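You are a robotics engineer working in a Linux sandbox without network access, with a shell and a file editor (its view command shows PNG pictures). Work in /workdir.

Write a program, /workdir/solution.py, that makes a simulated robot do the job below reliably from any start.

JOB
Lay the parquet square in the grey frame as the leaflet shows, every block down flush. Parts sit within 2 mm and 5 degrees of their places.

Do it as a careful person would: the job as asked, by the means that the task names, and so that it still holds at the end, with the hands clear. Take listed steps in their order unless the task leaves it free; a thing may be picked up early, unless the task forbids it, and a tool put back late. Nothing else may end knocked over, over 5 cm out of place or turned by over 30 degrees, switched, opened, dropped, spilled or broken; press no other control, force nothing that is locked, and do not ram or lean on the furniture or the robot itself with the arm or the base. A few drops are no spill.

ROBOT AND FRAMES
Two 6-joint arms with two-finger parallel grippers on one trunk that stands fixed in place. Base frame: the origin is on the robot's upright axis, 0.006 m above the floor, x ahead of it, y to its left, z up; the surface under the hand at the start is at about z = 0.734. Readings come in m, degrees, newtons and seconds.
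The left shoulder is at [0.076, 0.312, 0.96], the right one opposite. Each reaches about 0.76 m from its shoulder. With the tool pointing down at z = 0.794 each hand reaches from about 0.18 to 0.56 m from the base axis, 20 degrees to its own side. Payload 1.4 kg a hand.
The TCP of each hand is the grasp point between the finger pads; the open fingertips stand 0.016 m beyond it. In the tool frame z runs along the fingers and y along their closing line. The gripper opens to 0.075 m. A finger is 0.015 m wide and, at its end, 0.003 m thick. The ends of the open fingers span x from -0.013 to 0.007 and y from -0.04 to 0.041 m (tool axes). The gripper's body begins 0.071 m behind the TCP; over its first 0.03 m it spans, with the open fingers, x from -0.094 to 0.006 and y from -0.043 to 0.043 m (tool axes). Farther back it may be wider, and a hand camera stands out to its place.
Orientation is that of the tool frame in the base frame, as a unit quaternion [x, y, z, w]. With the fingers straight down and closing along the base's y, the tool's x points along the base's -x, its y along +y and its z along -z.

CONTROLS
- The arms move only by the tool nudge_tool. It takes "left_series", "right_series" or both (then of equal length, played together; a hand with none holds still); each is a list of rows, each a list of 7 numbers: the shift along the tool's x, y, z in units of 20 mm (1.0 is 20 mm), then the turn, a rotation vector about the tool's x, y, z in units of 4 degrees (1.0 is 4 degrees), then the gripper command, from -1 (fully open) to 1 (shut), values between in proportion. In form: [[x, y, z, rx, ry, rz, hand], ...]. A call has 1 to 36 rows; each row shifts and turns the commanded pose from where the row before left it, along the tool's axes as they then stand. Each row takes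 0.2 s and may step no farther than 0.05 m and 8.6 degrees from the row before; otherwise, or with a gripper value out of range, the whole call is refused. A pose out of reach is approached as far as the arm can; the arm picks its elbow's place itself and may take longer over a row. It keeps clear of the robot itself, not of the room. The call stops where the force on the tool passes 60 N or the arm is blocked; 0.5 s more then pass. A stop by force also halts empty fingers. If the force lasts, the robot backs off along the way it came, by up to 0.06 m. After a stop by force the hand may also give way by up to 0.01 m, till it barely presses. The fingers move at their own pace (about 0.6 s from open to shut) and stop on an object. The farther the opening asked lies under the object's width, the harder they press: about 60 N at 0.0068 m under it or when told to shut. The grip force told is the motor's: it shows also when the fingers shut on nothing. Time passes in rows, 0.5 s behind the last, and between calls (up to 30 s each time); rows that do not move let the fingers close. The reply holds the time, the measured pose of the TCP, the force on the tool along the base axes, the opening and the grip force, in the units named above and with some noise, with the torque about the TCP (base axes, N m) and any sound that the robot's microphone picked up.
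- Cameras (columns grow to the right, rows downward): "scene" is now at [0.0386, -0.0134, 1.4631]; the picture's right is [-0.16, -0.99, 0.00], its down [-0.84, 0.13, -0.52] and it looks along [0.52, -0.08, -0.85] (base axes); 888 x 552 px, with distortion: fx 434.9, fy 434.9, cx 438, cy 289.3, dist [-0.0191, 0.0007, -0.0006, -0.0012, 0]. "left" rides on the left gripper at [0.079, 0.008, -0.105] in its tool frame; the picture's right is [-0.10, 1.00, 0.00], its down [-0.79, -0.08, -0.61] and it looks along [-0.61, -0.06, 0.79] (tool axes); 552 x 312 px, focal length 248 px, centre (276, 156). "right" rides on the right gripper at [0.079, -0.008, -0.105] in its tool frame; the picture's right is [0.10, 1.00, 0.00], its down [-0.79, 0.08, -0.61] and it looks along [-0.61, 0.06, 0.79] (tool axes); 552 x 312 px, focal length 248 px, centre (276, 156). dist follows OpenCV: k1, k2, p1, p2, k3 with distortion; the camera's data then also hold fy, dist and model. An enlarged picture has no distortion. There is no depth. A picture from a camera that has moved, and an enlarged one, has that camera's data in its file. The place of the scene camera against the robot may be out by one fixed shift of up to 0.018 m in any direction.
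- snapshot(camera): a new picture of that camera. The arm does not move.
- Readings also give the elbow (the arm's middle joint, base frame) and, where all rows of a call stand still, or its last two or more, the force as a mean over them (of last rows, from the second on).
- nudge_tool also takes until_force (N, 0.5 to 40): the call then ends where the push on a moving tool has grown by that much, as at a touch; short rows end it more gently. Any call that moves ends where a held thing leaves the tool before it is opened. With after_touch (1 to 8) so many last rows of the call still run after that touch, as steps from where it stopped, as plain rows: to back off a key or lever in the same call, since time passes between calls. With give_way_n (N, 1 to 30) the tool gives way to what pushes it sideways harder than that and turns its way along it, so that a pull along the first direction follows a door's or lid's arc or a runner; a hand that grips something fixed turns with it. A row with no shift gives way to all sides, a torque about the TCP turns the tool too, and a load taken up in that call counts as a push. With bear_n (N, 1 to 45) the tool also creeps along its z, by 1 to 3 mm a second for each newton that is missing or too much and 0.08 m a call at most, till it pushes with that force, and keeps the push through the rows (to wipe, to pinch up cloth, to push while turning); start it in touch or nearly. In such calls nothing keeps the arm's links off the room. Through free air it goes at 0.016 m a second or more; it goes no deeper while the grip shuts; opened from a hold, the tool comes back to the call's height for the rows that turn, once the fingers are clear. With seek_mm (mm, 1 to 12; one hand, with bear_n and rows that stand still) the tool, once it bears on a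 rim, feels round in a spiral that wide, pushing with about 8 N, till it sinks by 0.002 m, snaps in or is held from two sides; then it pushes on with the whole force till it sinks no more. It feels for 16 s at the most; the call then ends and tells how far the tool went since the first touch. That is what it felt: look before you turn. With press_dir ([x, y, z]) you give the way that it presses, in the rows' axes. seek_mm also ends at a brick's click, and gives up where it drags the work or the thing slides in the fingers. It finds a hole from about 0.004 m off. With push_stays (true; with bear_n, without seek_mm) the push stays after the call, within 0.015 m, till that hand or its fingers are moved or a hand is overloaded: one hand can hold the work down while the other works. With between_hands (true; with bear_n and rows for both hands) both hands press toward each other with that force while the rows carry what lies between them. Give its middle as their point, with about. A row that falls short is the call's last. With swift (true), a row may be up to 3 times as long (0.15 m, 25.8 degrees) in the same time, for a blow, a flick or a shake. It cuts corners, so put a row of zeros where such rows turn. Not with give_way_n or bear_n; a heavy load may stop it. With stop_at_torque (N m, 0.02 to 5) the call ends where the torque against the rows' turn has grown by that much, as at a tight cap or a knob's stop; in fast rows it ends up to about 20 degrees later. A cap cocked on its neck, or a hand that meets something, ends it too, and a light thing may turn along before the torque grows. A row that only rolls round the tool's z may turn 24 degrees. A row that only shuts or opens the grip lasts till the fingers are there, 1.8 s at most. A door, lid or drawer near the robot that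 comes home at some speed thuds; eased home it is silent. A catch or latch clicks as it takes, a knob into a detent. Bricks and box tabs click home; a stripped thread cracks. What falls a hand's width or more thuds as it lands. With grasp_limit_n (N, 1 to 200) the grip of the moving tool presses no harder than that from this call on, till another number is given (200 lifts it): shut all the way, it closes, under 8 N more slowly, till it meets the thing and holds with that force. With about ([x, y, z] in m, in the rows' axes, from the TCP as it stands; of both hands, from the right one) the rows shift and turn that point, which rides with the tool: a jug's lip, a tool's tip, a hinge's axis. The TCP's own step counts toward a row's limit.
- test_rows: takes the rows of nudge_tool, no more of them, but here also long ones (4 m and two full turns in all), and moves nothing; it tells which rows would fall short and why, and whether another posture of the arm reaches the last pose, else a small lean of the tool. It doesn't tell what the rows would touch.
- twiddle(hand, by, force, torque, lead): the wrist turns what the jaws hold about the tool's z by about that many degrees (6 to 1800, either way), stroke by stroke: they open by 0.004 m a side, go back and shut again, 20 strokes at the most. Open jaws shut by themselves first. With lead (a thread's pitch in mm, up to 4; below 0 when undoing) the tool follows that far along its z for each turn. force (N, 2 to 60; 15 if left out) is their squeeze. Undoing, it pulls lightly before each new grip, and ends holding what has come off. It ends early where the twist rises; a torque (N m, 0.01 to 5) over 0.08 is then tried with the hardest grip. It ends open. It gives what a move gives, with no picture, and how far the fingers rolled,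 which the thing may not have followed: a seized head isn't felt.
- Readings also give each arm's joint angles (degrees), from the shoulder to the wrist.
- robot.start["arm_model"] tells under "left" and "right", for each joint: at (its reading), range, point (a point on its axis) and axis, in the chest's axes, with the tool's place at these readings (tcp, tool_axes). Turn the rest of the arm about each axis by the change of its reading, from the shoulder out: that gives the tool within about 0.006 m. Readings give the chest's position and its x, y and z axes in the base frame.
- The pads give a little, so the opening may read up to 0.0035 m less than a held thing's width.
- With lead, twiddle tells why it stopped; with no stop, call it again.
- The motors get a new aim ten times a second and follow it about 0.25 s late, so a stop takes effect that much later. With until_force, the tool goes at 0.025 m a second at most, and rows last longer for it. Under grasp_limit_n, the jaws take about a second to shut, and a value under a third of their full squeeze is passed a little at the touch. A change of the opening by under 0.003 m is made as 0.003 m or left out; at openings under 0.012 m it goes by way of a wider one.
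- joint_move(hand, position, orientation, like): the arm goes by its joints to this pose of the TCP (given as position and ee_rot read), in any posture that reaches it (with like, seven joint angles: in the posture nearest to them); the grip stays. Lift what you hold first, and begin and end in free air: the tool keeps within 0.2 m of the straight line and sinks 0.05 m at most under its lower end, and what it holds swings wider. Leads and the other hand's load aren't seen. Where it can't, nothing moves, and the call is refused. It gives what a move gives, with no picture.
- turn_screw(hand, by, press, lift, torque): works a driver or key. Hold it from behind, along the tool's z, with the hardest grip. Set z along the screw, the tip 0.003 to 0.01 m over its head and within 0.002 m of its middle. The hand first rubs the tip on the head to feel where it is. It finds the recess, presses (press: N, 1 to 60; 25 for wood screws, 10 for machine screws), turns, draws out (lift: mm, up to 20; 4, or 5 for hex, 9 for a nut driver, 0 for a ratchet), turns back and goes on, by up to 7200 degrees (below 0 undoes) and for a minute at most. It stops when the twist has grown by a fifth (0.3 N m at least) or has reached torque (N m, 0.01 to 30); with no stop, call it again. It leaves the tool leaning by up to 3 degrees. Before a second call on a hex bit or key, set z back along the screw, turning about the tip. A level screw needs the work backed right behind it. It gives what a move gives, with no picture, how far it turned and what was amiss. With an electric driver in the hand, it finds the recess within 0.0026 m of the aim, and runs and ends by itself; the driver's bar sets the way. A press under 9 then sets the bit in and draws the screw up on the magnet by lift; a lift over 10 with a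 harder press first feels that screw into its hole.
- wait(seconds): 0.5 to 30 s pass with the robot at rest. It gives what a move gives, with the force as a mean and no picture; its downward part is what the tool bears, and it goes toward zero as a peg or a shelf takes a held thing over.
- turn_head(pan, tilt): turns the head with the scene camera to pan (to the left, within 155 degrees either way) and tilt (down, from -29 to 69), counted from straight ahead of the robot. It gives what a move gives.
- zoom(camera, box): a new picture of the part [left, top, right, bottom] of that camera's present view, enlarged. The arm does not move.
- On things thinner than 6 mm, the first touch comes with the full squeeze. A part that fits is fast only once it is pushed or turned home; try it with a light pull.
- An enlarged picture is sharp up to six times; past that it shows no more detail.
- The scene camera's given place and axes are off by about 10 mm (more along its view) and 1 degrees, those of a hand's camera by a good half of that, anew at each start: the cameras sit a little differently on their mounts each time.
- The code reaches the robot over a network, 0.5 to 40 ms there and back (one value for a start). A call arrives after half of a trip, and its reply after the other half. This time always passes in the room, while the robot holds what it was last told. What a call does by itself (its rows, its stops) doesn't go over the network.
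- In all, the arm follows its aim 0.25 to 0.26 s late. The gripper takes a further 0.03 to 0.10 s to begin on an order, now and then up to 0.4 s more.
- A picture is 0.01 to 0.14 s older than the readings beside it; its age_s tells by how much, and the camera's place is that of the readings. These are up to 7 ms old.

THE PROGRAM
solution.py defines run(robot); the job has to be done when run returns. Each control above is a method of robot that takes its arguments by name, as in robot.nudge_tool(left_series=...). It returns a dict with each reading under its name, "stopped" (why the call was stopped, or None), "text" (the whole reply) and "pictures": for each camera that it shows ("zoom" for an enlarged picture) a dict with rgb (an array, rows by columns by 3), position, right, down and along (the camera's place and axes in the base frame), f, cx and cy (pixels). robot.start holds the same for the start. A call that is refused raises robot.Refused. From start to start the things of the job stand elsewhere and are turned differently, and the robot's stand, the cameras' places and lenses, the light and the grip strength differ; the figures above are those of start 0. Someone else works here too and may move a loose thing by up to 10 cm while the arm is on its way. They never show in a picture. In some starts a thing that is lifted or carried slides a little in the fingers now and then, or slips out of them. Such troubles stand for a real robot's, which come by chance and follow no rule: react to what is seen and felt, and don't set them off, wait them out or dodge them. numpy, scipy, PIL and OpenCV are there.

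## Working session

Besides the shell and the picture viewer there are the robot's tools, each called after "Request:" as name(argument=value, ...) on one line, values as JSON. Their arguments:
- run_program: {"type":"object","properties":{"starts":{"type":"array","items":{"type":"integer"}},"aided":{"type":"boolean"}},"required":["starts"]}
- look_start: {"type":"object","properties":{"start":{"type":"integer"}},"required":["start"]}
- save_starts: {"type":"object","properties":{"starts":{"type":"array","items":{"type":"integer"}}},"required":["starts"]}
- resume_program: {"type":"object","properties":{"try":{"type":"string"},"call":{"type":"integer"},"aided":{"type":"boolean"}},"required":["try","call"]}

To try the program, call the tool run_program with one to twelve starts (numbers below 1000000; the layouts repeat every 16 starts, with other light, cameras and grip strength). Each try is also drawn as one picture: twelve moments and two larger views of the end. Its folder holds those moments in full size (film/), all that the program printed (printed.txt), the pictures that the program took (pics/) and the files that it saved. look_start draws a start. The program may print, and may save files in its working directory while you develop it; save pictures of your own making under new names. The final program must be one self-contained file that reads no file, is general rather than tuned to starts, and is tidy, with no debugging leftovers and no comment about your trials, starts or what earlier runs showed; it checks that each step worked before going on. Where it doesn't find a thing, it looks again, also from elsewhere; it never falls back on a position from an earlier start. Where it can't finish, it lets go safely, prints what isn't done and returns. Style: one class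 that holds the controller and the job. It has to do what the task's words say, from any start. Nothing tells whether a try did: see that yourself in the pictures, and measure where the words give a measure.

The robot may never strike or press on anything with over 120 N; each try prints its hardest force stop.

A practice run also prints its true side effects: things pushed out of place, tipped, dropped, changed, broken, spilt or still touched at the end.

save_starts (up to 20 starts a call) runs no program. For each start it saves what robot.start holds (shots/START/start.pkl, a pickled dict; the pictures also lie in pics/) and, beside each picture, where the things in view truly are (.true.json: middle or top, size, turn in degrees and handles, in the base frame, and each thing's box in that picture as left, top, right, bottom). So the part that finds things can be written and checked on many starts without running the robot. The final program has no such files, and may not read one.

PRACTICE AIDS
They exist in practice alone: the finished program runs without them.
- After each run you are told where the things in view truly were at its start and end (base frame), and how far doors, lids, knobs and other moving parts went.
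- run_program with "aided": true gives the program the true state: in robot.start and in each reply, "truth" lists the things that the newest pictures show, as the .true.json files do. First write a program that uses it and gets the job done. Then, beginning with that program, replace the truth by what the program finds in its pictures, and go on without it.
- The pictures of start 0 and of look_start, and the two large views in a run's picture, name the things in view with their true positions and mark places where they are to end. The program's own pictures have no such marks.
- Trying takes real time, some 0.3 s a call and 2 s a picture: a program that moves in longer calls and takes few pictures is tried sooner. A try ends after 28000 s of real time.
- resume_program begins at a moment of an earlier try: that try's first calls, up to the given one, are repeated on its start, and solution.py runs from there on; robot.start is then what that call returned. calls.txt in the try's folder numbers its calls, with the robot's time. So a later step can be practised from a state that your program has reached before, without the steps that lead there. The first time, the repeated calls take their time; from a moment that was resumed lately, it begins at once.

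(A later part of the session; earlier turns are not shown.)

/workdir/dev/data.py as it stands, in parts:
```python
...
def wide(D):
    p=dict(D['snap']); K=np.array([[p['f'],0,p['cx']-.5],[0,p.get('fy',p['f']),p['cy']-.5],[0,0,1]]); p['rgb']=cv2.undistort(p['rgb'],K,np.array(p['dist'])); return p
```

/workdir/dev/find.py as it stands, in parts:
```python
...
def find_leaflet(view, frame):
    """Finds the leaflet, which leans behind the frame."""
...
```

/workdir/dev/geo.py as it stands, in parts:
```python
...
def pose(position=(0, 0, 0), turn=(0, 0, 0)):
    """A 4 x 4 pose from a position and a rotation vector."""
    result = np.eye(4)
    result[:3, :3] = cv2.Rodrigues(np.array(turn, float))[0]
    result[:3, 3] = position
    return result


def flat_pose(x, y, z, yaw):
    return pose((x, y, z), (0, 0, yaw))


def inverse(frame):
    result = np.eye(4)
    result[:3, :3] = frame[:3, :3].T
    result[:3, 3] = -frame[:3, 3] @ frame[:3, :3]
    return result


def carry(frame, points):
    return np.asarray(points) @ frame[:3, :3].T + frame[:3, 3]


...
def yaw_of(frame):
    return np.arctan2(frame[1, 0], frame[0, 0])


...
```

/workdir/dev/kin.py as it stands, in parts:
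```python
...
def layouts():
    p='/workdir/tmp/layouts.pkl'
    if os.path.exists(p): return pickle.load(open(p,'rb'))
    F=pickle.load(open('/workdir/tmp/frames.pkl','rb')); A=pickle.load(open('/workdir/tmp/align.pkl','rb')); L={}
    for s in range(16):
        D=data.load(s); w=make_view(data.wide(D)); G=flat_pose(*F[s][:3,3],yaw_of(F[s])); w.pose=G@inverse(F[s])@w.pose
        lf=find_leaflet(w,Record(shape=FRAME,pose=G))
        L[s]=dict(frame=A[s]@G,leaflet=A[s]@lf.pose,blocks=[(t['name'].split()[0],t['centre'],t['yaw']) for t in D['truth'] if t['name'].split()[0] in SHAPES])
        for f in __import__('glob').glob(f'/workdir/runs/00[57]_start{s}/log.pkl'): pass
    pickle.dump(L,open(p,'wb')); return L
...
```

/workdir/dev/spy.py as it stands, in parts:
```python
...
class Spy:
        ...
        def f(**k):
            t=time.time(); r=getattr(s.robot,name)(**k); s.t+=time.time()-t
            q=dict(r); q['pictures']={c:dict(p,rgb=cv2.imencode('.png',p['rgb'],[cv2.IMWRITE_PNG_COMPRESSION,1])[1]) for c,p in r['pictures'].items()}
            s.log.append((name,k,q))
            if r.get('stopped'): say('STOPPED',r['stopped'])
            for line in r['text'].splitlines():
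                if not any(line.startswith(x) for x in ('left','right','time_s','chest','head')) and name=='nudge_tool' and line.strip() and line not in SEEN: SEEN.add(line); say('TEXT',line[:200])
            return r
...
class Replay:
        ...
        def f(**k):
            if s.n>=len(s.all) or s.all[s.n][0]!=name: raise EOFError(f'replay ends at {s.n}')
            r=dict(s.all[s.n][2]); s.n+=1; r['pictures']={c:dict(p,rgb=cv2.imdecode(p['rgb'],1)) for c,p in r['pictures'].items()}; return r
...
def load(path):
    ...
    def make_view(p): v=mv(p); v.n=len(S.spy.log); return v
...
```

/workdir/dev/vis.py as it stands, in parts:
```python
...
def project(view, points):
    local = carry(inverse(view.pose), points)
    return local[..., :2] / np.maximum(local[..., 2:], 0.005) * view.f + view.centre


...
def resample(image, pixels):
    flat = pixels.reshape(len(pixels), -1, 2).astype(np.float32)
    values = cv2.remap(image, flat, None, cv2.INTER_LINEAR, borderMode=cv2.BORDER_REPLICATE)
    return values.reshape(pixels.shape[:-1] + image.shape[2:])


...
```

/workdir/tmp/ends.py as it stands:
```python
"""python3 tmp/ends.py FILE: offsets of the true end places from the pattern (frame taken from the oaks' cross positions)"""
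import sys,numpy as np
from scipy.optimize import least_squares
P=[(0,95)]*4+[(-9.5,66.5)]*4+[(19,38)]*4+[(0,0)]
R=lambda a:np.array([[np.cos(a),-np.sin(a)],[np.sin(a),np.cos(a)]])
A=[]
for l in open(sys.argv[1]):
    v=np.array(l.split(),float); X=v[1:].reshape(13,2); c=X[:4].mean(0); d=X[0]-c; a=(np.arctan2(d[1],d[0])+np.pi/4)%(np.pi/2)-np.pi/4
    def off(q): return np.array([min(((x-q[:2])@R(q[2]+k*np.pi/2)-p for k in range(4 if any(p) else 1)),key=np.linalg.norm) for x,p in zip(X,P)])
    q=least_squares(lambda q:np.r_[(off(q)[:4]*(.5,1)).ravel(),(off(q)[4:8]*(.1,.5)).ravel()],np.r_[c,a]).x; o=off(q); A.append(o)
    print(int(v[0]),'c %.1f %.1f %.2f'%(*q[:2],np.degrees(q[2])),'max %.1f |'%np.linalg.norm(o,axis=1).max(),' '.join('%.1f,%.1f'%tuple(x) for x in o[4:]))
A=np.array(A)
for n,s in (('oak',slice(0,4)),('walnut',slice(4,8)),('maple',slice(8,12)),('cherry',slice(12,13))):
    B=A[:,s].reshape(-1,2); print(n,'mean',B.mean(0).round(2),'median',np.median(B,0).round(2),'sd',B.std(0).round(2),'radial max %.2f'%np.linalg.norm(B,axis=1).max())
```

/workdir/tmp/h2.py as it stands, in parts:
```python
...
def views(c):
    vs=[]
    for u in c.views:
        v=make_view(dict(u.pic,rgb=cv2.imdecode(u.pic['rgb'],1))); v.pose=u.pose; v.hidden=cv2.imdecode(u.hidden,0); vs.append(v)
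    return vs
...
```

Request:
run_program(starts=[52,53,54,55,56,57,58,59,60,61,62,63])

```text
start 52: the program ran to its end; ended at 1098 s after 424 calls; force stops 0; side effects: none; picture: runs/038_start52/film.png
truly, at the start (base frame, m): oak border middle [0.507, -0.274, 0.745], turned -11.0 degrees; oak border middle [0.524, -0.362, 0.745], turned 2.0 degrees; oak border middle [0.477, -0.422, 0.745], turned 0.0 degrees; oak border middle [0.418, -0.518, 0.745], turned -1.0 degrees; walnut strip middle [0.465, 0.08, 0.745], turned -9.0 degrees; walnut strip middle [0.639, 0.229, 0.745], turned -175.0 degrees; walnut strip middle [0.672, 0.273, 0.745], turned 178.0 degrees; walnut strip middle [0.49, 0.309, 0.745], turned 16.0 degrees; maple block middle [0.318, -0.132, 0.745], turned -117.0 degrees; maple block middle [0.338, 0.208, 0.745], turned 35.0 degrees; maple block middle [0.542, 0.427, 0.745], turned 160.0 degrees; maple block middle [0.371, 0.418, 0.745], turned 140.0 degrees; cherry square middle [0.51, 0.158, 0.745], turned 54.0 degrees; blue tray middle [0.455, 0.636, 0.748], turned -93.0 degrees; stripped gear middle [0.324, 0.704, 0.739], turned -59.0 degrees
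truly, at the end (base frame, m): oak border middle [0.503, -0.179, 0.757], turned 1.0 degrees; oak border middle [0.5, 0.012, 0.757], turned -179.0 degrees; oak border middle [0.596, -0.082, 0.757], turned 91.0 degrees; oak border middle [0.405, -0.085, 0.757], turned -89.0 degrees; walnut strip middle [0.512, -0.151, 0.757], turned 1.0 degrees; walnut strip middle [0.434, -0.095, 0.757], turned 91.0 degrees; walnut strip middle [0.568, -0.073, 0.757], turned 91.0 degrees; walnut strip middle [0.491, -0.017, 0.757], turned 1.0 degrees; maple block middle [0.483, -0.122, 0.757], turned -180.0 degrees; maple block middle [0.54, -0.103, 0.757], turned 91.0 degrees; maple block middle [0.462, -0.064, 0.757], turned 91.0 degrees; maple block middle [0.52, -0.045, 0.757], turned -179.0 degrees; cherry square middle [0.502, -0.083, 0.757], turned -1.0 degrees; stripped gear middle [0.324, 0.704, 0.739], turned -59.0 degrees
The parquet square is laid.

start 53: the program ran to its end; ended at 1240 s after 513 calls; force stops 0; side effects: none; picture: runs/038_start53/film.png
truly, at the start (base frame, m): oak border middle [0.383, -0.318, 0.751], turned 9.0 degrees; oak border middle [0.453, -0.417, 0.751], turned -3.0 degrees; oak border middle [0.433, -0.475, 0.751], turned -6.0 degrees; oak border middle [0.428, -0.54, 0.751], turned -6.0 degrees; walnut strip middle [0.582, 0.064, 0.751], turned -58.0 degrees; walnut strip middle [0.592, 0.166, 0.751], turned 3.0 degrees; walnut strip middle [0.594, 0.243, 0.751], turned -1.0 degrees; walnut strip middle [0.555, 0.334, 0.751], turned -172.0 degrees; maple block middle [0.319, 0.04, 0.751], turned -105.0 degrees; maple block middle [0.406, 0.274, 0.751], turned -21.0 degrees; maple block middle [0.355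, 0.421, 0.751], turned 135.0 degrees; maple block middle [0.333, 0.132, 0.751], turned -158.0 degrees; cherry square middle [0.481, 0.032, 0.751], turned -132.0 degrees; stripped gear middle [0.363, 0.663, 0.746], turned -64.0 degrees; blue tray middle [0.488, 0.584, 0.754], turned -98.0 degrees; leaflet middle [0.748, -0.211, 0.874], turned -93.0 degrees
truly, at the end (base frame, m): oak border middle [0.377, -0.13, 0.763], turned -94.0 degrees; oak border middle [0.479, -0.042, 0.763], turned 176.0 degrees; oak border middle [0.465, -0.232, 0.763], turned -4.0 degrees; oak border middle [0.567, -0.143, 0.763], turned 86.0 degrees; walnut strip middle [0.54, -0.132, 0.763], turned 86.0 degrees; walnut strip middle [0.404, -0.141, 0.763], turned -94.0 degrees; walnut strip middle [0.467, -0.069, 0.763], turned -4.0 degrees; walnut strip middle [0.477, -0.205, 0.763], turned -4.0 degrees; maple block middle [0.509, -0.16, 0.763], turned -94.0 degrees; maple block middle [0.495, -0.099, 0.763], turned -4.0 degrees; maple block middle [0.434, -0.114, 0.763], turned 86.0 degrees; maple block middle [0.451, -0.175, 0.763], turned 176.0 degrees; cherry square middle [0.471, -0.138, 0.763], turned 178.0 degrees; stripped gear middle [0.363, 0.663, 0.746], turned -64.0 degrees
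The parquet square is laid.

start 54: the program ran to its end; ended at 1130 s after 466 calls; force stops 0; side effects: none; picture: runs/038_start54/film.png
truly, at the start (base frame, m): oak border middle [0.346, -0.351, 0.743], turned 7.0 degrees; oak border middle [0.386, -0.446, 0.743], turned -5.0 degrees; oak border middle [0.37, -0.509, 0.743], turned -8.0 degrees; oak border middle [0.374, -0.597, 0.743], turned -4.0 degrees; walnut strip middle [0.57, 0.087, 0.743], turned -9.0 degrees; walnut strip middle [0.422, 0.022, 0.743], turned -11.0 degrees; walnut strip middle [0.319, 0.183, 0.743], turned 18.0 degrees; walnut strip middle [0.607, 0.278, 0.743], turned 115.0 degrees; maple block middle [0.287, -0.016, 0.743], turned -127.0 degrees; maple block middle [0.452, 0.298, 0.743], turned 47.0 degrees; maple block middle [0.355, 0.283, 0.743], turned -103.0 degrees; maple block middle [0.341, 0.099, 0.743], turned -9.0 degrees; cherry square middle [0.564, 0.028, 0.743], turned -176.0 degrees; blue tray middle [0.474, 0.54, 0.746], turned -100.0 degrees; stripped gear middle [0.352, 0.624, 0.738], turned -66.0 degrees; leaflet middle [0.69, -0.291, 0.866], turned -94.0 degrees
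truly, at the end (base frame, m): oak border middle [0.525, -0.189, 0.755], turned 84.0 degrees; oak border middle [0.44, -0.084, 0.755], turned 174.0 degrees; oak border middle [0.335, -0.168, 0.755], turned -96.0 degrees; oak border middle [0.42, -0.274, 0.755], turned -6.0 degrees; walnut strip middle [0.428, -0.111, 0.755], turned -6.0 degrees; walnut strip middle [0.432, -0.247, 0.755], turned -6.0 degrees; walnut strip middle [0.498, -0.177, 0.755], turned 84.0 degrees; walnut strip middle [0.362, -0.182, 0.755], turned 84.0 degrees; maple block middle [0.467, -0.204, 0.755], turned -96.0 degrees; maple block middle [0.394, -0.157, 0.755], turned -96.0 degrees; maple block middle [0.454, -0.142, 0.755], turned 174.0 degrees; maple block middle [0.406, -0.216, 0.755], turned -6.0 degrees; cherry square middle [0.431, -0.179, 0.755], turned 174.0 degrees; stripped gear middle [0.352, 0.624, 0.738], turned -66.0 degrees
The parquet square is laid.

start 55: the program ran to its end; ended at 1138 s after 542 calls; force stops 0; side effects: none; picture: runs/038_start55/film.png
truly, at the start (base frame, m): oak border middle [0.513, -0.228, 0.758], turned 22.0 degrees; oak border middle [0.55, -0.32, 0.758], turned 10.0 degrees; oak border middle [0.568, -0.384, 0.758], turned 14.0 degrees; oak border middle [0.591, -0.45, 0.758], turned -173.0 degrees; walnut strip middle [0.451, 0.182, 0.758], turned 119.0 degrees; walnut strip middle [0.582, 0.318, 0.758], turned 33.0 degrees; walnut strip middle [0.325, 0.411, 0.758], turned -171.0 degrees; walnut strip middle [0.338, 0.293, 0.758], turned -159.0 degrees; maple block middle [0.258, 0.174, 0.758], turned -174.0 degrees; maple block middle [0.31, -0.095, 0.758], turned 29.0 degrees; maple block middle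 [0.292, 0.051, 0.758], turned -77.0 degrees; maple block middle [0.462, 0.454, 0.758], turned -114.0 degrees; cherry square middle [0.372, 0.174, 0.758], turned 161.0 degrees; blue tray middle [0.302, 0.649, 0.761], turned -82.0 degrees
truly, at the end (base frame, m): oak border middle [0.396, -0.068, 0.77], turned -78.0 degrees; oak border middle [0.509, -0.141, 0.77], turned 12.0 degrees; oak border middle [0.582, -0.028, 0.77], turned 102.0 degrees; oak border middle [0.469, 0.046, 0.77], turned -168.0 degrees; walnut strip middle [0.425, -0.072, 0.77], turned 102.0 degrees; walnut strip middle [0.552, -0.023, 0.77], turned -78.0 degrees; walnut strip middle [0.513, -0.111, 0.77], turned -168.0 degrees; walnut strip middle [0.466, 0.016, 0.77], turned -168.0 degrees; maple block middle [0.477, -0.09, 0.77], turned 12.0 degrees; maple block middle [0.531, -0.058, 0.77], turned -78.0 degrees; maple block middle [0.446, -0.036, 0.77], turned 102.0 degrees; maple block middle [0.5, -0.005, 0.77], turned -168.0 degrees; cherry square middle [0.488, -0.047, 0.77], turned 102.0 degrees; stripped gear middle [0.16, 0.689, 0.753], turned -48.0 degrees; blue tray middle [0.302, 0.649, 0.761], turned -82.0 degrees
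The parquet square is laid.

start 56: the program ran to its end; ended at 1161 s after 473 calls; force stops 0; side effects: none; picture: runs/038_start56/film.png
truly, at the start (base frame, m): oak border middle [0.475, -0.131, 0.756], turned 6.0 degrees; oak border middle [0.594, -0.205, 0.756], turned 3.0 degrees; oak border middle [0.525, -0.295, 0.756], turned 14.0 degrees; oak border middle [0.523, -0.377, 0.756], turned -179.0 degrees; walnut strip middle [0.461, 0.224, 0.756], turned 14.0 degrees; walnut strip middle [0.457, 0.367, 0.756], turned 9.0 degrees; walnut strip middle [0.48, 0.434, 0.756], turned 8.0 degrees; walnut strip middle [0.471, 0.475, 0.756], turned 15.0 degrees; maple block middle [0.236, 0.388, 0.756], turned -71.0 degrees; maple block middle [0.352, 0.272, 0.756], turned -110.0 degrees; maple block middle [0.258, 0.275, 0.756], turned 55.0 degrees; maple block middle [0.458, 0.542, 0.756], turned -32.0 degrees; cherry square middle [0.343, 0.453, 0.756], turned -177.0 degrees; leaflet middle [0.717, 0.224, 0.88], turned -70.0 degrees
truly, at the end (base frame, m): oak border middle [0.458, 0.137, 0.768], turned -168.0 degrees; oak border middle [0.571, 0.063, 0.768], turned 102.0 degrees; oak border middle [0.497, -0.05, 0.768], turned 12.0 degrees; oak border middle [0.384, 0.023, 0.768], turned -78.0 degrees; walnut strip middle [0.455, 0.107, 0.768], turned 12.0 degrees; walnut strip middle [0.541, 0.067, 0.768], turned -78.0 degrees; walnut strip middle [0.5, -0.021, 0.768], turned 12.0 degrees; walnut strip middle [0.413, 0.019, 0.768], turned -78.0 degrees; maple block middle [0.435, 0.054, 0.768], turned -78.0 degrees; maple block middle [0.519, 0.032, 0.768], turned 102.0 degrees; maple block middle [0.489, 0.085, 0.768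], turned -169.0 degrees; maple block middle [0.467, 0.001, 0.768], turned 12.0 degrees; cherry square middle [0.477, 0.042, 0.768], turned -168.0 degrees; blue tray middle [0.295, 0.741, 0.759], turned -82.0 degrees
The parquet square is laid.

start 57: the program ran to its end; ended at 1002 s after 459 calls; force stops 0; side effects: none; picture: runs/038_start57/film.png
truly, at the start (base frame, m): oak border middle [0.484, -0.131, 0.745], turned -169.0 degrees; oak border middle [0.43, -0.23, 0.745], turned 6.0 degrees; oak border middle [0.397, -0.294, 0.745], turned 3.0 degrees; oak border middle [0.393, -0.385, 0.745], turned 1.0 degrees; walnut strip middle [0.403, 0.212, 0.745], turned -6.0 degrees; walnut strip middle [0.646, 0.476, 0.745], turned 109.0 degrees; walnut strip middle [0.384, 0.426, 0.745], turned 7.0 degrees; walnut strip middle [0.455, 0.537, 0.745], turned 31.0 degrees; maple block middle [0.232, 0.057, 0.745], turned 178.0 degrees; maple block middle [0.229, 0.173, 0.745], turned 103.0 degrees; maple block middle [0.243, 0.518, 0.745], turned -158.0 degrees; maple block middle [0.37, 0.317, 0.745], turned -162.0 degrees; cherry square middle [0.546, 0.323, 0.745], turned 179.0 degrees; blue tray middle [0.348, 0.764, 0.748], turned -91.0 degrees
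truly, at the end (base frame, m): oak border middle [0.321, 0.041, 0.757], turned -87.0 degrees; oak border middle [0.512, 0.051, 0.757], turned 93.0 degrees; oak border middle [0.412, 0.142, 0.757], turned -177.0 degrees; oak border middle [0.421, -0.049, 0.757], turned 3.0 degrees; walnut strip middle [0.43, -0.021, 0.757], turned 3.0 degrees; walnut strip middle [0.35, 0.033, 0.757], turned 93.0 degrees; walnut strip middle [0.405, 0.113, 0.757], turned 3.0 degrees; walnut strip middle [0.484, 0.058, 0.757], turned -87.0 degrees; maple block middle [0.377, 0.064, 0.757], turned 93.0 degrees; maple block middle [0.401, 0.007, 0.757], turned -177.0 degrees; maple block middle [0.433, 0.086, 0.757], turned -177.0 degrees; maple block middle [0.457, 0.028, 0.757], turned 93.0 degrees; cherry square middle [0.417, 0.047, 0.757], turned -179.0 degrees; stripped gear middle [0.214, 0.827, 0.74], turned -57.0 degrees; blue tray middle [0.348, 0.764, 0.748], turned -91.0 degrees
The parquet square is laid.

start 58: the program ran to its end; ended at 928 s after 418 calls; force stops 0; side effects: none; picture: runs/038_start58/film.png
truly, at the start (base frame, m): oak border middle [0.444, -0.128, 0.751], turned -152.0 degrees; oak border middle [0.481, -0.214, 0.751], turned 8.0 degrees; oak border middle [0.479, -0.311, 0.751], turned -154.0 degrees; oak border middle [0.545, -0.374, 0.751], turned -166.0 degrees; walnut strip middle [0.47, 0.242, 0.751], turned -174.0 degrees; walnut strip middle [0.528, 0.4, 0.751], turned -8.0 degrees; walnut strip middle [0.464, 0.476, 0.751], turned 4.0 degrees; walnut strip middle [0.407, 0.513, 0.751], turned 14.0 degrees; maple block middle [0.327, 0.564, 0.751], turned -103.0 degrees; maple block middle [0.214, 0.244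, 0.751], turned 149.0 degrees; maple block middle [0.262, 0.355, 0.751], turned -172.0 degrees; maple block middle [0.222, 0.464, 0.751], turned -83.0 degrees; cherry square middle [0.328, 0.209, 0.751], turned -140.0 degrees; leaflet middle [0.7, 0.136, 0.874], turned -77.0 degrees
truly, at the end (base frame, m): oak border middle [0.412, 0.153, 0.763], turned -165.0 degrees; oak border middle [0.461, -0.031, 0.763], turned 15.0 degrees; oak border middle [0.529, 0.085, 0.763], turned 105.0 degrees; oak border middle [0.344, 0.036, 0.763], turned -75.0 degrees; walnut strip middle [0.499, 0.088, 0.763], turned 105.0 degrees; walnut strip middle [0.463, -0.002, 0.763], turned 15.0 degrees; walnut strip middle [0.374, 0.034, 0.763], turned -75.0 degrees; walnut strip middle [0.409, 0.123, 0.763], turned 15.0 degrees; maple block middle [0.479, 0.052, 0.763], turned 105.0 degrees; maple block middle [0.445, 0.103, 0.763], turned 15.0 degrees; maple block middle [0.394, 0.069, 0.763], turned 104.0 degrees; maple block middle [0.428, 0.018, 0.763], turned -165.0 degrees; cherry square middle [0.437, 0.061, 0.763], turned -75.0 degrees; blue tray middle [0.216, 0.747, 0.754], turned -79.0 degrees
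The parquet square is laid.

start 59: the program ran to its end; ended at 1160 s after 482 calls; force stops 0; side effects: none; picture: runs/038_start59/film.png
truly, at the start (base frame, m): oak border middle [0.479, -0.28, 0.752], turned 8.0 degrees; oak border middle [0.455, -0.364, 0.752], turned 1.0 degrees; oak border middle [0.512, -0.427, 0.752], turned -2.0 degrees; oak border middle [0.574, -0.52, 0.752], turned -8.0 degrees; walnut strip middle [0.51, 0.127, 0.752], turned -86.0 degrees; walnut strip middle [0.712, 0.234, 0.752], turned 9.0 degrees; walnut strip middle [0.55, 0.268, 0.752], turned -173.0 degrees; walnut strip middle [0.548, 0.352, 0.752], turned -10.0 degrees; maple block middle [0.517, 0.464, 0.752], turned 95.0 degrees; maple block middle [0.405, 0.233, 0.752], turned 27.0 degrees; maple block middle [0.422, 0.384, 0.752], turned -149.0 degrees; maple block middle [0.683, 0.128, 0.752], turned 20.0 degrees; cherry square middle [0.382, 0.077, 0.752], turned 57.0 degrees; stripped gear middle [0.392, 0.699, 0.747], turned -61.0 degrees; blue tray middle [0.521, 0.626, 0.755], turned -95.0 degrees
truly, at the end (base frame, m): oak border middle [0.541, -0.19, 0.764], turned -1.0 degrees; oak border middle [0.447, -0.092, 0.764], turned -91.0 degrees; oak border middle [0.638, -0.096, 0.764], turned 89.0 degrees; oak border middle [0.545, 0.001, 0.764], turned 179.0 degrees; walnut strip middle [0.61, -0.085, 0.764], turned -91.0 degrees; walnut strip middle [0.552, -0.162, 0.764], turned -1.0 degrees; walnut strip middle [0.475, -0.102, 0.764], turned 89.0 degrees; walnut strip middle [0.534, -0.027, 0.764], turned -1.0 degrees; maple block middle [0.504, -0.074, 0.764], turned -91.0 degrees; maple block middle [0.563, -0.057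, 0.764], turned -1.0 degrees; maple block middle [0.523, -0.133, 0.764], turned -1.0 degrees; maple block middle [0.581, -0.115, 0.764], turned 89.0 degrees; cherry square middle [0.542, -0.096, 0.764], turned 89.0 degrees; stripped gear middle [0.392, 0.699, 0.747], turned -61.0 degrees
The parquet square is laid.

start 60: the program ran to its end; ended at 1083 s after 457 calls; force stops 0; side effects: none; picture: runs/038_start60/film.png
truly, at the start (base frame, m): oak border middle [0.312, -0.293, 0.757], turned -20.0 degrees; oak border middle [0.345, -0.385, 0.757], turned -7.0 degrees; oak border middle [0.254, -0.435, 0.757], turned 170.0 degrees; oak border middle [0.3, -0.52, 0.757], turned 164.0 degrees; walnut strip middle [0.566, 0.156, 0.757], turned -150.0 degrees; walnut strip middle [0.485, 0.071, 0.757], turned -174.0 degrees; walnut strip middle [0.656, 0.352, 0.757], turned -99.0 degrees; walnut strip middle [0.522, 0.412, 0.757], turned 34.0 degrees; maple block middle [0.348, 0.196, 0.757], turned -127.0 degrees; maple block middle [0.348, 0.322, 0.757], turned -88.0 degrees; maple block middle [0.453, 0.248, 0.757], turned 74.0 degrees; maple block middle [0.27, 0.252, 0.757], turned 77.0 degrees; cherry square middle [0.278, 0.042, 0.757], turned -89.0 degrees; stripped gear middle [0.372, 0.683, 0.752], turned -68.0 degrees; blue tray middle [0.49, 0.595, 0.76], turned -102.0 degrees; leaflet middle [0.697, -0.278, 0.88], turned -90.0 degrees
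truly, at the end (base frame, m): oak border middle [0.404, -0.217, 0.769], turned -8.0 degrees; oak border middle [0.513, -0.137, 0.769], turned 82.0 degrees; oak border middle [0.324, -0.108, 0.769], turned -99.0 degrees; oak border middle [0.433, -0.028, 0.769], turned 172.0 degrees; walnut strip middle [0.351, -0.123, 0.769], turned 81.0 degrees; walnut strip middle [0.487, -0.122, 0.769], turned -98.0 degrees; walnut strip middle [0.418, -0.191, 0.769], turned 172.0 degrees; walnut strip middle [0.419, -0.055, 0.769], turned -8.0 degrees; maple block middle [0.454, -0.148, 0.769], turned -98.0 degrees; maple block middle [0.384, -0.097, 0.769], turned -98.0 degrees; maple block middle [0.393, -0.158, 0.769], turned -9.0 degrees; maple block middle [0.443, -0.087, 0.769], turned 171.0 degrees; cherry square middle [0.418, -0.122, 0.769], turned -98.0 degrees; stripped gear middle [0.372, 0.683, 0.752], turned -68.0 degrees
The parquet square is laid.

start 61: the program ran to its end; ended at 1135 s after 509 calls; force stops 0; side effects: none; picture: runs/038_start61/film.png
truly, at the start (base frame, m): oak border middle [0.446, -0.179, 0.742], turned 3.0 degrees; oak border middle [0.456, -0.246, 0.742], turned -2.0 degrees; oak border middle [0.446, -0.318, 0.742], turned -10.0 degrees; oak border middle [0.457, -0.4, 0.742], turned -4.0 degrees; walnut strip middle [0.444, 0.246, 0.742], turned 43.0 degrees; walnut strip middle [0.601, 0.203, 0.742], turned -69.0 degrees; walnut strip middle [0.571, 0.325, 0.742], turned 173.0 degrees; walnut strip middle [0.527, 0.512, 0.742], turned -61.0 degrees; maple block middle [0.287, 0.189, 0.742], turned 62.0 degrees; maple block middle [0.421, 0.573, 0.742], turned 81.0 degrees; maple block middle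 [0.338, 0.348, 0.742], turned 56.0 degrees; maple block middle [0.354, 0.514, 0.742], turned -82.0 degrees; cherry square middle [0.609, 0.456, 0.742], turned 18.0 degrees; stripped gear middle [0.329, 0.812, 0.736], turned -62.0 degrees; blue tray middle [0.456, 0.737, 0.745], turned -96.0 degrees
truly, at the end (base frame, m): oak border middle [0.369, 0.019, 0.754], turned -92.0 degrees; oak border middle [0.462, -0.079, 0.754], turned -2.0 degrees; oak border middle [0.468, 0.112, 0.754], turned 178.0 degrees; oak border middle [0.56, 0.013, 0.754], turned 88.0 degrees; walnut strip middle [0.397, 0.009, 0.754], turned -92.0 degrees; walnut strip middle [0.533, 0.024, 0.754], turned -92.0 degrees; walnut strip middle [0.473, -0.051, 0.754], turned 178.0 degrees; walnut strip middle [0.458, 0.084, 0.754], turned 178.0 degrees; maple block middle [0.503, -0.003, 0.754], turned 88.0 degrees; maple block middle [0.486, 0.055, 0.754], turned -2.0 degrees; maple block middle [0.426, 0.038, 0.754], turned -92.0 degrees; maple block middle [0.445, -0.022, 0.754], turned 178.0 degrees; cherry square middle [0.466, 0.016, 0.754], turned -2.0 degrees
The parquet square is laid.

start 62: the program ran to its end; ended at 1305 s after 559 calls; force stops 0; side effects: none; picture: runs/038_start62/film.png
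truly, at the start (base frame, m): oak border middle [0.488, -0.199, 0.758], turned 9.0 degrees; oak border middle [0.409, -0.3, 0.758], turned 4.0 degrees; oak border middle [0.451, -0.373, 0.758], turned 14.0 degrees; oak border middle [0.602, -0.41, 0.758], turned 7.0 degrees; walnut strip middle [0.424, 0.241, 0.758], turned 13.0 degrees; walnut strip middle [0.237, 0.261, 0.758], turned 176.0 degrees; walnut strip middle [0.453, 0.175, 0.758], turned -16.0 degrees; walnut strip middle [0.395, 0.362, 0.758], turned 147.0 degrees; maple block middle [0.217, 0.08, 0.758], turned -19.0 degrees; maple block middle [0.324, 0.505, 0.758], turned 122.0 degrees; maple block middle [0.295, 0.133, 0.758], turned -76.0 degrees; maple block middle [0.257, 0.34, 0.758], turned -179.0 degrees; cherry square middle [0.256, -0.057, 0.758], turned -56.0 degrees; leaflet middle [0.707, 0.047, 0.881], turned -73.0 degrees
truly, at the end (base frame, m): oak border middle [0.527, -0.009, 0.77], turned 102.0 degrees; oak border middle [0.34, -0.047, 0.77], turned -78.0 degrees; oak border middle [0.453, -0.121, 0.77], turned 12.0 degrees; oak border middle [0.414, 0.066, 0.77], turned -168.0 degrees; walnut strip middle [0.497, -0.004, 0.77], turned -78.0 degrees; walnut strip middle [0.457, -0.092, 0.77], turned 12.0 degrees; walnut strip middle [0.411, 0.036, 0.77], turned 12.0 degrees; walnut strip middle [0.369, -0.051, 0.77], turned 102.0 degrees; maple block middle [0.476, -0.039, 0.77], turned -78.0 degrees; maple block middle [0.445, 0.015, 0.77], turned 12.0 degrees; maple block middle [0.391, -0.016, 0.77], turned -78.0 degrees; maple block middle [0.423, -0.07, 0.77], turned 12.0 degrees; cherry square middle [0.434, -0.027, 0.77], turned 102.0 degrees; blue tray middle [0.254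, 0.67, 0.761], turned -82.0 degrees
The parquet square is laid.

start 63: the program ran to its end; ended at 1294 s after 534 calls; force stops 0; side effects: none; picture: runs/038_start63/film.png
truly, at the start (base frame, m): oak border middle [0.57, -0.232, 0.754], turned -9.0 degrees; oak border middle [0.366, -0.17, 0.754], turned 93.0 degrees; oak border middle [0.581, -0.387, 0.754], turned -6.0 degrees; oak border middle [0.622, -0.462, 0.754], turned 2.0 degrees; walnut strip middle [0.494, 0.195, 0.754], turned 2.0 degrees; walnut strip middle [0.574, 0.142, 0.754], turned -173.0 degrees; walnut strip middle [0.56, 0.291, 0.754], turned -156.0 degrees; walnut strip middle [0.631, 0.404, 0.754], turned 160.0 degrees; maple block middle [0.356, 0.334, 0.754], turned -105.0 degrees; maple block middle [0.343, 0.089, 0.754], turned 135.0 degrees; maple block middle [0.37, 0.203, 0.754], turned 50.0 degrees; maple block middle [0.482, 0.504, 0.754], turned -75.0 degrees; cherry square middle [0.415, 0.122, 0.754], turned -178.0 degrees; blue tray middle [0.47, 0.664, 0.757], turned -92.0 degrees; stripped gear middle [0.337, 0.729, 0.749], turned -58.0 degrees
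truly, at the end (base frame, m): oak border middle [0.536, -0.149, 0.766], turned 2.0 degrees; oak border middle [0.529, 0.042, 0.766], turned -178.0 degrees; oak border middle [0.628, -0.051, 0.766], turned 92.0 degrees; oak border middle [0.437, -0.058, 0.766], turned -88.0 degrees; walnut strip middle [0.6, -0.041, 0.766], turned -88.0 degrees; walnut strip middle [0.521, 0.013, 0.766], turned -178.0 degrees; walnut strip middle [0.466, -0.066, 0.766], turned 92.0 degrees; walnut strip middle [0.546, -0.121, 0.766], turned 2.0 degrees; maple block middle [0.493, -0.035, 0.766], turned 92.0 degrees; maple block middle [0.573, -0.072, 0.766], turned 92.0 degrees; maple block middle [0.516, -0.094, 0.766], turned 2.0 degrees; maple block middle [0.551, -0.014, 0.766], turned -178.0 degrees; cherry square middle [0.533, -0.053, 0.766], turned 92.0 degrees; stripped gear middle [0.337, 0.729, 0.749], turned -58.0 degrees
The parquet square is laid.
```

```bash
cd /workdir; cat > tmp/ends038.txt <<'E'
52 503 -179 500 12 596 -82 405 -85 512 -151 434 -95 568 -73 491 -17 483 -122 540 -103 462 -64 520 -45 502 -83
53 377 -130 479 -42 465 -232 567 -143 540 -132 404 -141 467 -69 477 -205 509 -160 495 -99 434 -114 451 -175 471 -138
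54 525 -189 440 -84 335 -168 420 -274 428 -111 432 -247 498 -177 362 -182 467 -204 394 -157 454 -142 406 -216 431 -179
55 396 -68 509 -141 582 -28 469 46 425 -72 552 -23 513 -111 466 16 477 -90 531 -58 446 -36 500 -5 488 -47
56 458 137 571 63 497 -50 384 23 455 107 541 67 500 -21 413 19 435 54 519 32 489 85 467 1 477 42
57 321 41 512 51 412 142 421 -49 430 -21 350 33 405 113 484 58 377 64 401 7 433 86 457 28 417 47
58 412 153 461 -31 529 85 344 36 499 88 463 -2 374 34 409 123 479 52 445 103 394 69 428 18 437 61
59 541 -190 447 -92 638 -96 545 1 610 -85 552 -162 475 -102 534 -27 504 -74 563 -57 523 -133 581 -115 542 -96
60 404 -217 513 -137 324 -108 433 -28 351 -123 487 -122 418 -191 419 -55 454 -148 384 -97 393 -158 443 -87 418 -122
61 369 19 462 -79 468 112 560 13 397 9 533 24 473 -51 458 84 503 -3 486 55 426 38 445 -22 466 16
62 527 -9 340 -47 453 -121 414 66 497 -4 457 -92 411 36 369 -51 476 -39 445 15 391 -16 423 -70 434 -27
63 536 -149 529 42 628 -51 437 -58 600 -41 521 13 466 -66 546 -121 493 -35 573 -72 516 -94 551 -14 533 -53
E
python3 tmp/ends.py tmp/ends038.txt; python3 dev/brief.py runs/038_* | grep -E "==|NO:|trace|->|STOPPED|put_away|cherry \[|TOP" | cut -c1-170
```

```text
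52 c 500.8 -83.6 0.86 max 1.4 | -0.7,1.1 -0.9,0.4 -0.1,0.9 0.7,0.2 -0.7,0.1 1.0,0.9 1.2,0.5 0.8,0.3 1.3,0.6
53 c 472.0 -136.9 -4.12 max 1.9 | -0.3,1.0 0.5,1.0 -0.3,0.9 -0.4,1.1 1.4,0.6 1.2,1.5 1.1,1.5 -0.8,1.5 -0.9,-1.2
54 c 430.0 -178.9 -6.21 max 2.5 | 0.2,0.8 0.1,1.0 0.2,0.9 -0.9,0.7 1.9,1.5 -1.1,0.1 0.9,1.3 0.8,1.5 1.0,0.0
55 c 488.9 -47.6 12.08 max 2.0 | -1.0,1.1 -1.4,0.4 -0.8,0.5 0.4,0.5 1.5,1.0 -0.0,1.0 1.3,1.5 0.8,1.4 -0.7,0.8
56 c 477.4 43.3 11.87 max 1.8 | 0.7,0.4 -0.6,0.6 0.6,1.1 -1.0,1.5 0.2,1.3 0.6,0.4 1.0,0.4 -0.1,1.3 -0.6,-1.2
57 c 416.6 46.3 2.78 max 2.0 | -0.6,1.4 -0.6,0.6 1.2,0.7 1.1,1.4 0.6,0.7 -1.5,0.5 -0.7,0.8 1.3,1.5 0.5,0.7
58 c 436.4 60.8 14.83 max 1.3 | -0.7,0.9 -0.1,1.0 -0.5,0.7 -1.1,0.6 0.4,0.9 0.1,0.6 -0.2,0.9 0.1,1.3 0.6,0.0
59 c 542.6 -94.4 -1.24 max 1.7 | -1.4,0.7 -1.4,0.9 0.4,0.9 -0.5,0.7 0.6,1.0 0.6,-0.2 -0.3,1.0 0.8,0.9 -0.5,-1.6
60 c 418.6 -122.6 -8.76 max 1.8 | -1.2,0.2 -1.5,1.0 -0.4,1.2 -0.4,0.4 0.7,0.9 1.0,0.1 0.9,0.9 -0.3,0.9 -0.7,0.5
61 c 464.7 16.4 -1.86 max 1.9 | -0.1,0.9 -0.3,1.5 -1.0,0.6 0.6,0.8 -0.8,0.9 1.1,1.2 1.3,1.4 -0.6,1.0 1.3,-0.4
62 c 433.4 -27.7 11.59 max 1.8 | -0.9,0.6 -0.7,1.2 0.4,0.4 -0.4,1.3 0.6,1.5 0.9,1.5 1.0,1.2 -0.3,1.3 0.7,0.6
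63 c 532.6 -53.8 2.05 max 1.9 | -0.8,1.3 0.3,0.6 -0.4,0.5 -1.5,1.2 1.2,0.9 0.7,1.7 -1.0,1.6 0.8,1.1 0.5,0.7
oak mean [-0.08  0.5 ] median [-0.04  0.52] sd [0.38 0.19] radial max 1.06
walnut mean [-0.36  0.84] median [-0.4   0.88] sd [0.7  0.33] radial max 1.92
maple mean [0.46 0.99] median [0.7  1.01] sd [0.79 0.45] radial max 2.45
cherry mean [ 0.2  -0.04] median [0.46 0.26] sd [0.8  0.82] radial max 1.70
== runs/038_start52 => 
15 calibrate  -> travel False
47 lay r c6 short0.072 (2.4 -73.1 22.5) (1. -71.1 24.6) STOPPED stopped in row 16 (right hand): the held thing left 
54 ->   => trace oak<25.3 1.7 19.0 y-90.1 t0.0> add_block oak <36.7 -0.3 19.1 y-87.1 t0.0> 0
cherry [1.5 0.3] 
== runs/038_start53 => 
64 relay  STOPPED stopped in row 33 (right hand): the held thing left  -> travel False -> put False => trace oak<-44.7 -11.3 19.0 y-53.8 t0.0> add_block oak <-38.5 -8.1 1
307 lay l c2 STOPPED stopped in row 6 (left hand): the held thing left th -> travel False
308 ->   => trace maple<-154.1 548.5 7.2 y-40.8 t0.0> add_block maple <-160.7 555.0 7.2 y140.2 t0.0> 0
357 lay l c2 STOPPED stopped in row 16 (left hand): the held thing left t -> travel False
358 ->   => trace maple<-108.7 406.1 7.2 y-31.5 t0.0> add_block maple <-142.9 471.1 7.2 y10.3 t0.0> 0
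436 poke r maple@-18,-39 c0 [-0. -0. 0.] TOP  => 
cherry [-0.9 -0.9] 
== runs/038_start54 => 
61 pick r oak@-44,-7 c0 [1,0,0,0] NO:oak0.20/0.20
64 ->   => trace oak<-43.8 -6.8 19.0 y-58.9 t0.0> add_block oak <-15.4 -17.1 19.0 y-59.0 t0.0> 0
cherry [ 1.2 -0.9] 
427 poke r cherry@2,-1 c1 [-0. 0. -0.] TOP  => 
cherry [1.1 0.4] 
== runs/038_start55 => 
368 poke r maple@-18,-39 c1 [-0. -0. 0.] TOP  => 
439 poke r maple@-18,-39 c1 [-0. -0. 0.] TOP  => 
cherry [-1.3 0.8] 
508 poke r cherry@-0,0 c1 [ 0. -0. -0.] TOP  => 
cherry [-0.2 0.5] 
== runs/038_start56 => 
227 lay l c0 STOPPED stopped in row 5 (left hand): the held thing left th -> travel False
228 ->   => trace walnut<20.2 179.4 7.2 y-178.1 t0.0> add_block walnut <18.4 180.0 7.2 y-174.8 t0.0> 0
cherry [-0.6 -1.4] 
435 poke l cherry@-0,-2 c1 [ 0. 0. -0.] TOP  => 
cherry [-0.6 -1.3] 
== runs/038_start57 => 
223 poke l walnut@-8,67 c1 [-0. 0. 0.] TOP  => 
249 poke l walnut@-8,67 c1 [-0. 0. 0.] TOP  => 
293 relay  -> pick False
cherry [0. 1.1] 
== runs/038_start58 => 
15 calibrate  -> travel False
71 pick r oak@-28,-277 c0 [2,180,12,0] NO:oak0.44/0.44
74 ->   => trace oak<-27.9 -276.6 7.0 y173.3 t0.0> add_block oak <44.7 -305.7 7.1 y173.5 t0.0> 0
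cherry [ 0.5 -1.4] 
364 poke l cherry@1,-2 c1 [-0. 0. -0.] TOP  => 
cherry [ 0.5 -0.1] 
== runs/038_start59 => 
374 poke r walnut@-8,67 c2 [-0. 0. 0.] TOP  => 
cherry [-0.1 -1.2] 
== runs/038_start60 => 
227 relay  L0.17 NO:walnut0.31/0.31 -> pick False => trace walnut<165.1 504.6 7.2 y89.6 t0.0> L0.00 add_block walnut <213.3 453.5 7.2 y90.2 t0.0> 0
238 relay   => NO:walnut0.14/0.16/0.11 NO:walnut0.11/0.18/0.20 trace walnut<83.3 453.0 7.2 y90.2 t0.0> add_block walnut <86.8 452.1 7.3 y63.4 t0.0> 0
304 poke r walnut@-8,68 c1 [-0. 0. 0.] TOP  => 
cherry [-0.3 0.1] 
== runs/038_start61 => 
387 poke r maple@39,-18 c1 [-0. -0. 0.] TOP  => 
cherry [-0.2 -1.8] 
451 poke l cherry@0,-1 c1 [ 0. 0. -0.] TOP  => 
cherry [ 0.9 -0.7] 
== runs/038_start62 => 
76 lay r c0 NO:oak0.33/0.35/0.38
79 ->  
79 put_away  NO:oak0.28/0.30/0.35 | => NO:oak0.53/0.55/0.77 NO:oak0.55/0.56/0.77 trace oak<11.8 -197.3 7.2 y163.1 t0.0> add_block oak <64.0 -213.2 7.3 y162.9 t0.0> 0
326 poke l walnut@-8,67 c1 [-0. -0. 0.] TOP  => 
405 lay l c2 STOPPED stopped in row 6 (left hand): the held thing left th -> travel False
406 ->   => trace maple<-94.8 394.4 7.2 y-11.1 t0.0> L0.00 add_block maple <-89.8 394.3 7.2 y4.5 t0.0> 0
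cherry [1. 1.] 
464 poke r cherry@1,0 c1 [-0. -0. -0.] TOP  => 
cherry [1. 0.9] 
507 poke r cherry@1,0 c1 [-0. -0. -0.] TOP  => 
cherry [1. 0.8] 
== runs/038_start63 => 
110 lay r c0 STOPPED stopped in row 8 (right hand): the held thing left t -> travel False
111 ->   => trace oak<10.1 -130.2 7.2 y175.5 t0.0> add_block oak <27.3 -181.3 7.3 y172.9 t0.0> 0
cherry [ 1.2 -1. ] 
457 poke r cherry@1,-0 c1 [-0. 0. -0.] TOP  => 
cherry [1.4 1.3] 
486 poke r cherry@2,1 c1 [-0. -0. -0.] TOP  => 
cherry [0.2 0.5] 
```

```bash
cd /workdir; awk '$1>=15 && $1<=32' runs/038_start52/trace.txt | grep -v add_block | cut -c1-160; awk '$1>=462 && $1<=545' runs/038_start62/trace.txt | grep -E "cherry \[|inch|drive [12] |final|->" | cut -c1-200 | awk '/drive 1 /{n++; if(n%3) next} {print}'
```

```text
  15 calibrate left
  15   travel left <-138.4 132.6 184.2 y-179.9 t0.0>
  17     drive 42 miss [ 0.5  1.9  0.  -0.   0.3  0.3] F [0. 0. 0.] gap 75.2 
  18   drive 2 miss [-0.1 -0.   0.  -0.  -0.   0. ] F [0. 0. 1.] gap 75.2 
  20   drive 2 miss [-0.5  0.1 -1.1 -0.   0.  -0.2] F [-0. -1.  1.] gap 48.8 
  22   drive 2 miss [-0.8  0.5 -1.5  0.1  0.1 -0.2] F [ 1. -1.  1.] gap 23.2 
  23   fingers 0.98 [ 1.81 -0.34 -4.69 -0.63 -0.06  0.49]
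  24   look left sup 0.96 n173 [-26.34   9.3   -0.4    1.41   1.32  -0.13]
  24   travel left <-118.1 278.9 104.7 y120.1 t10.0>
  25     drive 28 miss [-0.8 -0.2  0.2  0.1  0.  -0.2] F [ 0. -0.  0.] gap 23.2 
  26   look left sup 1.00 n41 [ 1.72 -2.24 -0.35 -0.54 -0.04  0.21]
  26   travel left <-120.2 -18.5 105.2 y-119.9 t10.0>
  26   -> travel False
  26   travel left <-138.4 132.6 104.2 y-179.9 t0.0>
  27     drive 28 miss [ 1.  -0.3 -0.1 -0.2 -0.1 -0.1] F [-0. -0.  2.] gap 23.2 
  28   look left sup 0.95 n133 [-0.24  1.29 -0.18  0.14  0.05 -0.  ]
  28 calibrate right
  28   travel right <-138.1 -0.3 184.2 y-179.9 t0.0>
  29     drive 34 miss [-0.2 -1.  -0.3  0.4 -0.6  0.1] F [-0.  1. -0.] gap 23.2 
  31     drive 41 miss [-2.3  0.7 -1.7 -0.3  0.5  0.1] F [-1. -1.  0.] gap 75.2 
  32   drive 2 miss [-0.  -0.1  0.1  0.  -0.1  0. ] F [-1.  0.  2.] gap 75.2 
 464 cherry [1. 1.]
 468   inch {arm=right block=cherry<0.8 0.5 19.0 y0.1 t0.0> start=<0.2 1.9 40.0 y-66.7 t0.0> way=[-0. -0. -1.] lead=0.005 stroke=[-0. -0. -0.] cost=0.6593}
 469     drive 2 miss [-0.2  0.4  7.3 -0.1 -0.1 -0.1] F [-1.  0.  5.] gap 0.0 
 475     drive 1 miss [ 2.1  1.2  7.7  0.1 -0.4 -0.2] F [-0.  1.  2.] gap 0.0 
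 481     drive 1 miss [ 3.2  2.8  7.6  0.2 -0.6 -0.2] F [1. 1. 3.] gap 0.0 
 487     drive 1 miss [ 4.1  4.2  7.7  0.6 -1.1 -0.1] F [1. 1. 3.] gap 0.0 
 493     drive 1 miss [ 5.2  5.8  7.6  1.  -1.4 -0.1] F [1. 2. 3.] gap 0.0 
 499     drive 1 miss [ 6.2  6.9  7.5  1.1 -1.6  0.1] F [1. 1. 1.] gap 0.0 
 503     drive 2 miss [-1.  -1.6 -1.3 -0.4  0.1 -0.1] F [-0. -1. -0.] gap 0.0 
 507 cherry [1.  0.9]
 511   inch {arm=right block=cherry<0.9 0.5 19.0 y0.1 t0.0> start=<0.9 -1.0 40.0 y93.3 t0.0> way=[-0. -0. -1.] lead=0.005 stroke=[-0. -0. -0.] cost=0.655}
 516     drive 1 miss [ 1.   1.   8.6  0.4 -0.5  0.1] F [1. 1. 3.] gap 0.0 
 522     drive 1 miss [ 2.1  2.5  8.6  0.7 -0.8  0.2] F [1. 1. 2.] gap 0.0 
 528     drive 1 miss [ 3.3  3.9  8.6  1.  -1.   0.2] F [2. 2. 4.] gap 0.0 
 534     drive 1 miss [ 4.4  5.5  8.6  1.2 -1.4  0.2] F [1. 1. 2.] gap 0.0 
 540     drive 1 miss [ 5.8  6.5  8.9  1.4 -1.7  0.2] F [1. 1. 3.] gap 0.0 
 544     drive 2 miss [-1.  -0.8 -2.4  0.2  0.4 -0.2] F [-1.  0.  0.] gap 0.0 
```

View /workdir/runs/038_start54/film.png

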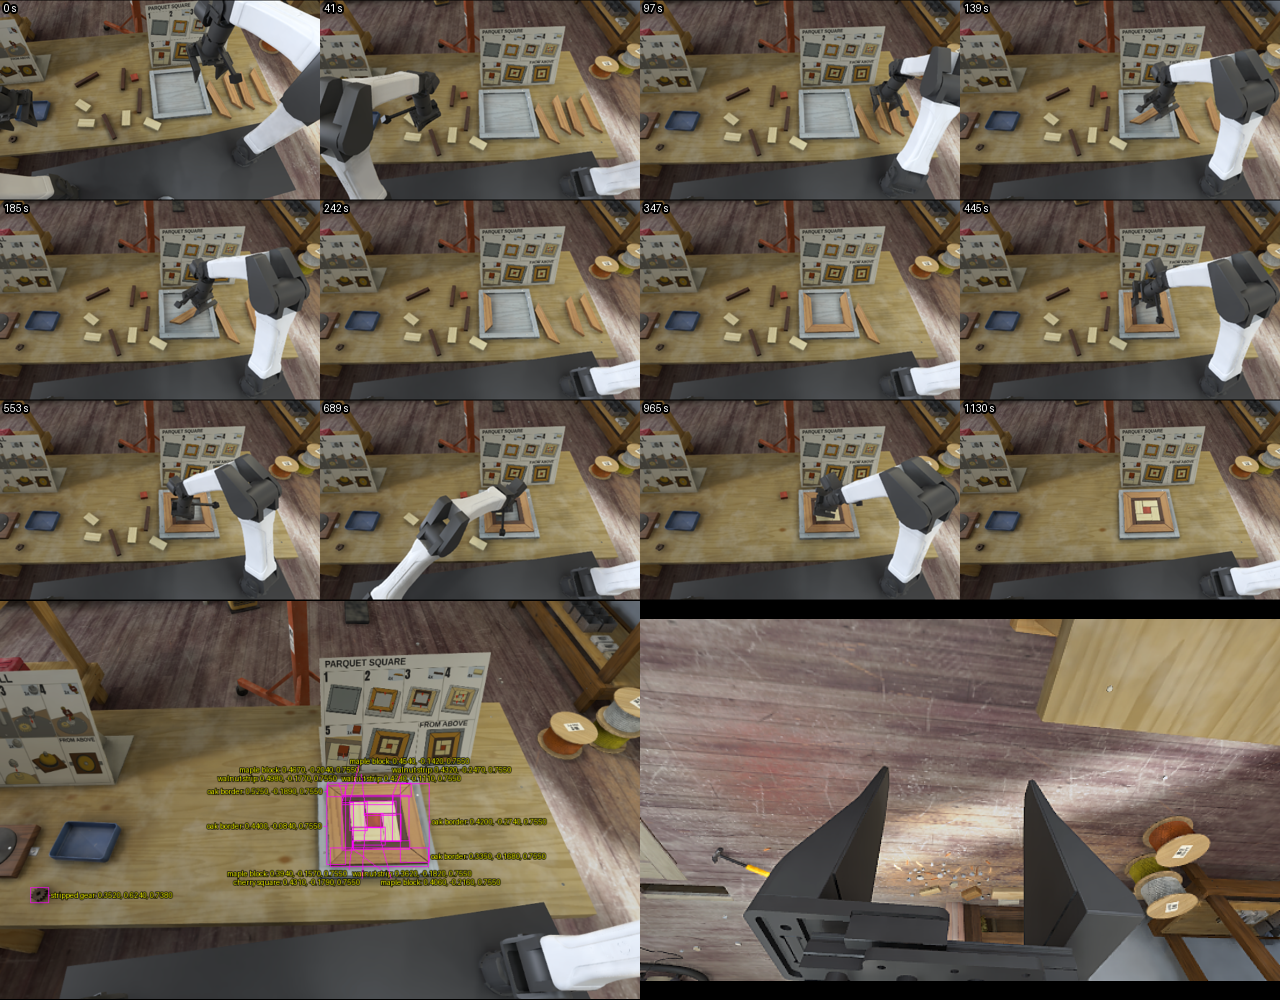

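```bash
cd /workdir; cat dev/data.py; cat > tmp/lf.py <<'E'
import sys,pickle; sys.path.insert(0,'dev')
from spy import *
from job import *
import glob
ims=[]
def rect(views,T,us,vs):
    P=carry(T,np.stack(np.meshgrid(us,vs,[0],indexing='ij'),-1)[:,:,0]); out=np.zeros(P.shape,np.uint8)
    for v in sorted(views,key=lambda v:v.f):
        p=project(v,P); ok=(p[...,0]>2)&(p[...,1]>2)&(p[...,0]<v.image.shape[1]-2)&(p[...,1]<v.image.shape[0]-2)
        out[ok]=resample(v.image,p)[ok]
    return out
import data
F=pickle.load(open('tmp/frames.pkl','rb'))
for s in range(16):
    D=data.load(s); w=make_view(data.wide(D)); G=flat_pose(*F[s][:3,3],yaw_of(F[s])); V=[w]+[make_view(p) for p in D['tiles']]
    for v in V: v.pose=G@inverse(F[s])@v.pose
    lf=find_leaflet(w,Record(shape=FRAME,pose=G))
    im=rect(V,lf.pose,np.linspace(.14,0,240),np.linspace(-.06,-.2,240)); cv2.putText(im,str(s),(3,230),0,.7,(255,0,0),2); ims.append(im)
for r in ('038_start54','038_start57'):
    D,Fi,get=load('runs/'+r); f=[f for f in Fi if f.what=='refresh'][-1]; g=get(f.n,'refresh')
    ims.append(rect(g.views[:1],g.frame.pose@pose(UP*THICK),np.linspace(.16,-.16,240),np.linspace(.16,-.16,240)))
cv2.imwrite('tmp/lf.png',np.vstack([np.hstack(ims[k:k+6]) for k in (0,6,12)])[...,::-1])
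E
python3 tmp/lf.py
```

```text
import pickle
def load(s):
    D=pickle.load(open(f'/workdir/runs/{"005" if s<8 else "007"}_start{s}/log.pkl','rb'))
    D['tiles']=[e['pics']['zoom'] for e in D['log'] if e['name']=='zoom' and e['k']['camera']=='scene']
    D['snap']=[e['pics']['scene'] for e in D['log'] if e['name']=='snapshot'][0]
    return D
import cv2,numpy as np
def wide(D):
    p=dict(D['snap']); K=np.array([[p['f'],0,p['cx']-.5],[0,p.get('fy',p['f']),p['cy']-.5],[0,0,1]]); p['rgb']=cv2.undistort(p['rgb'],K,np.array(p['dist'])); return p
```

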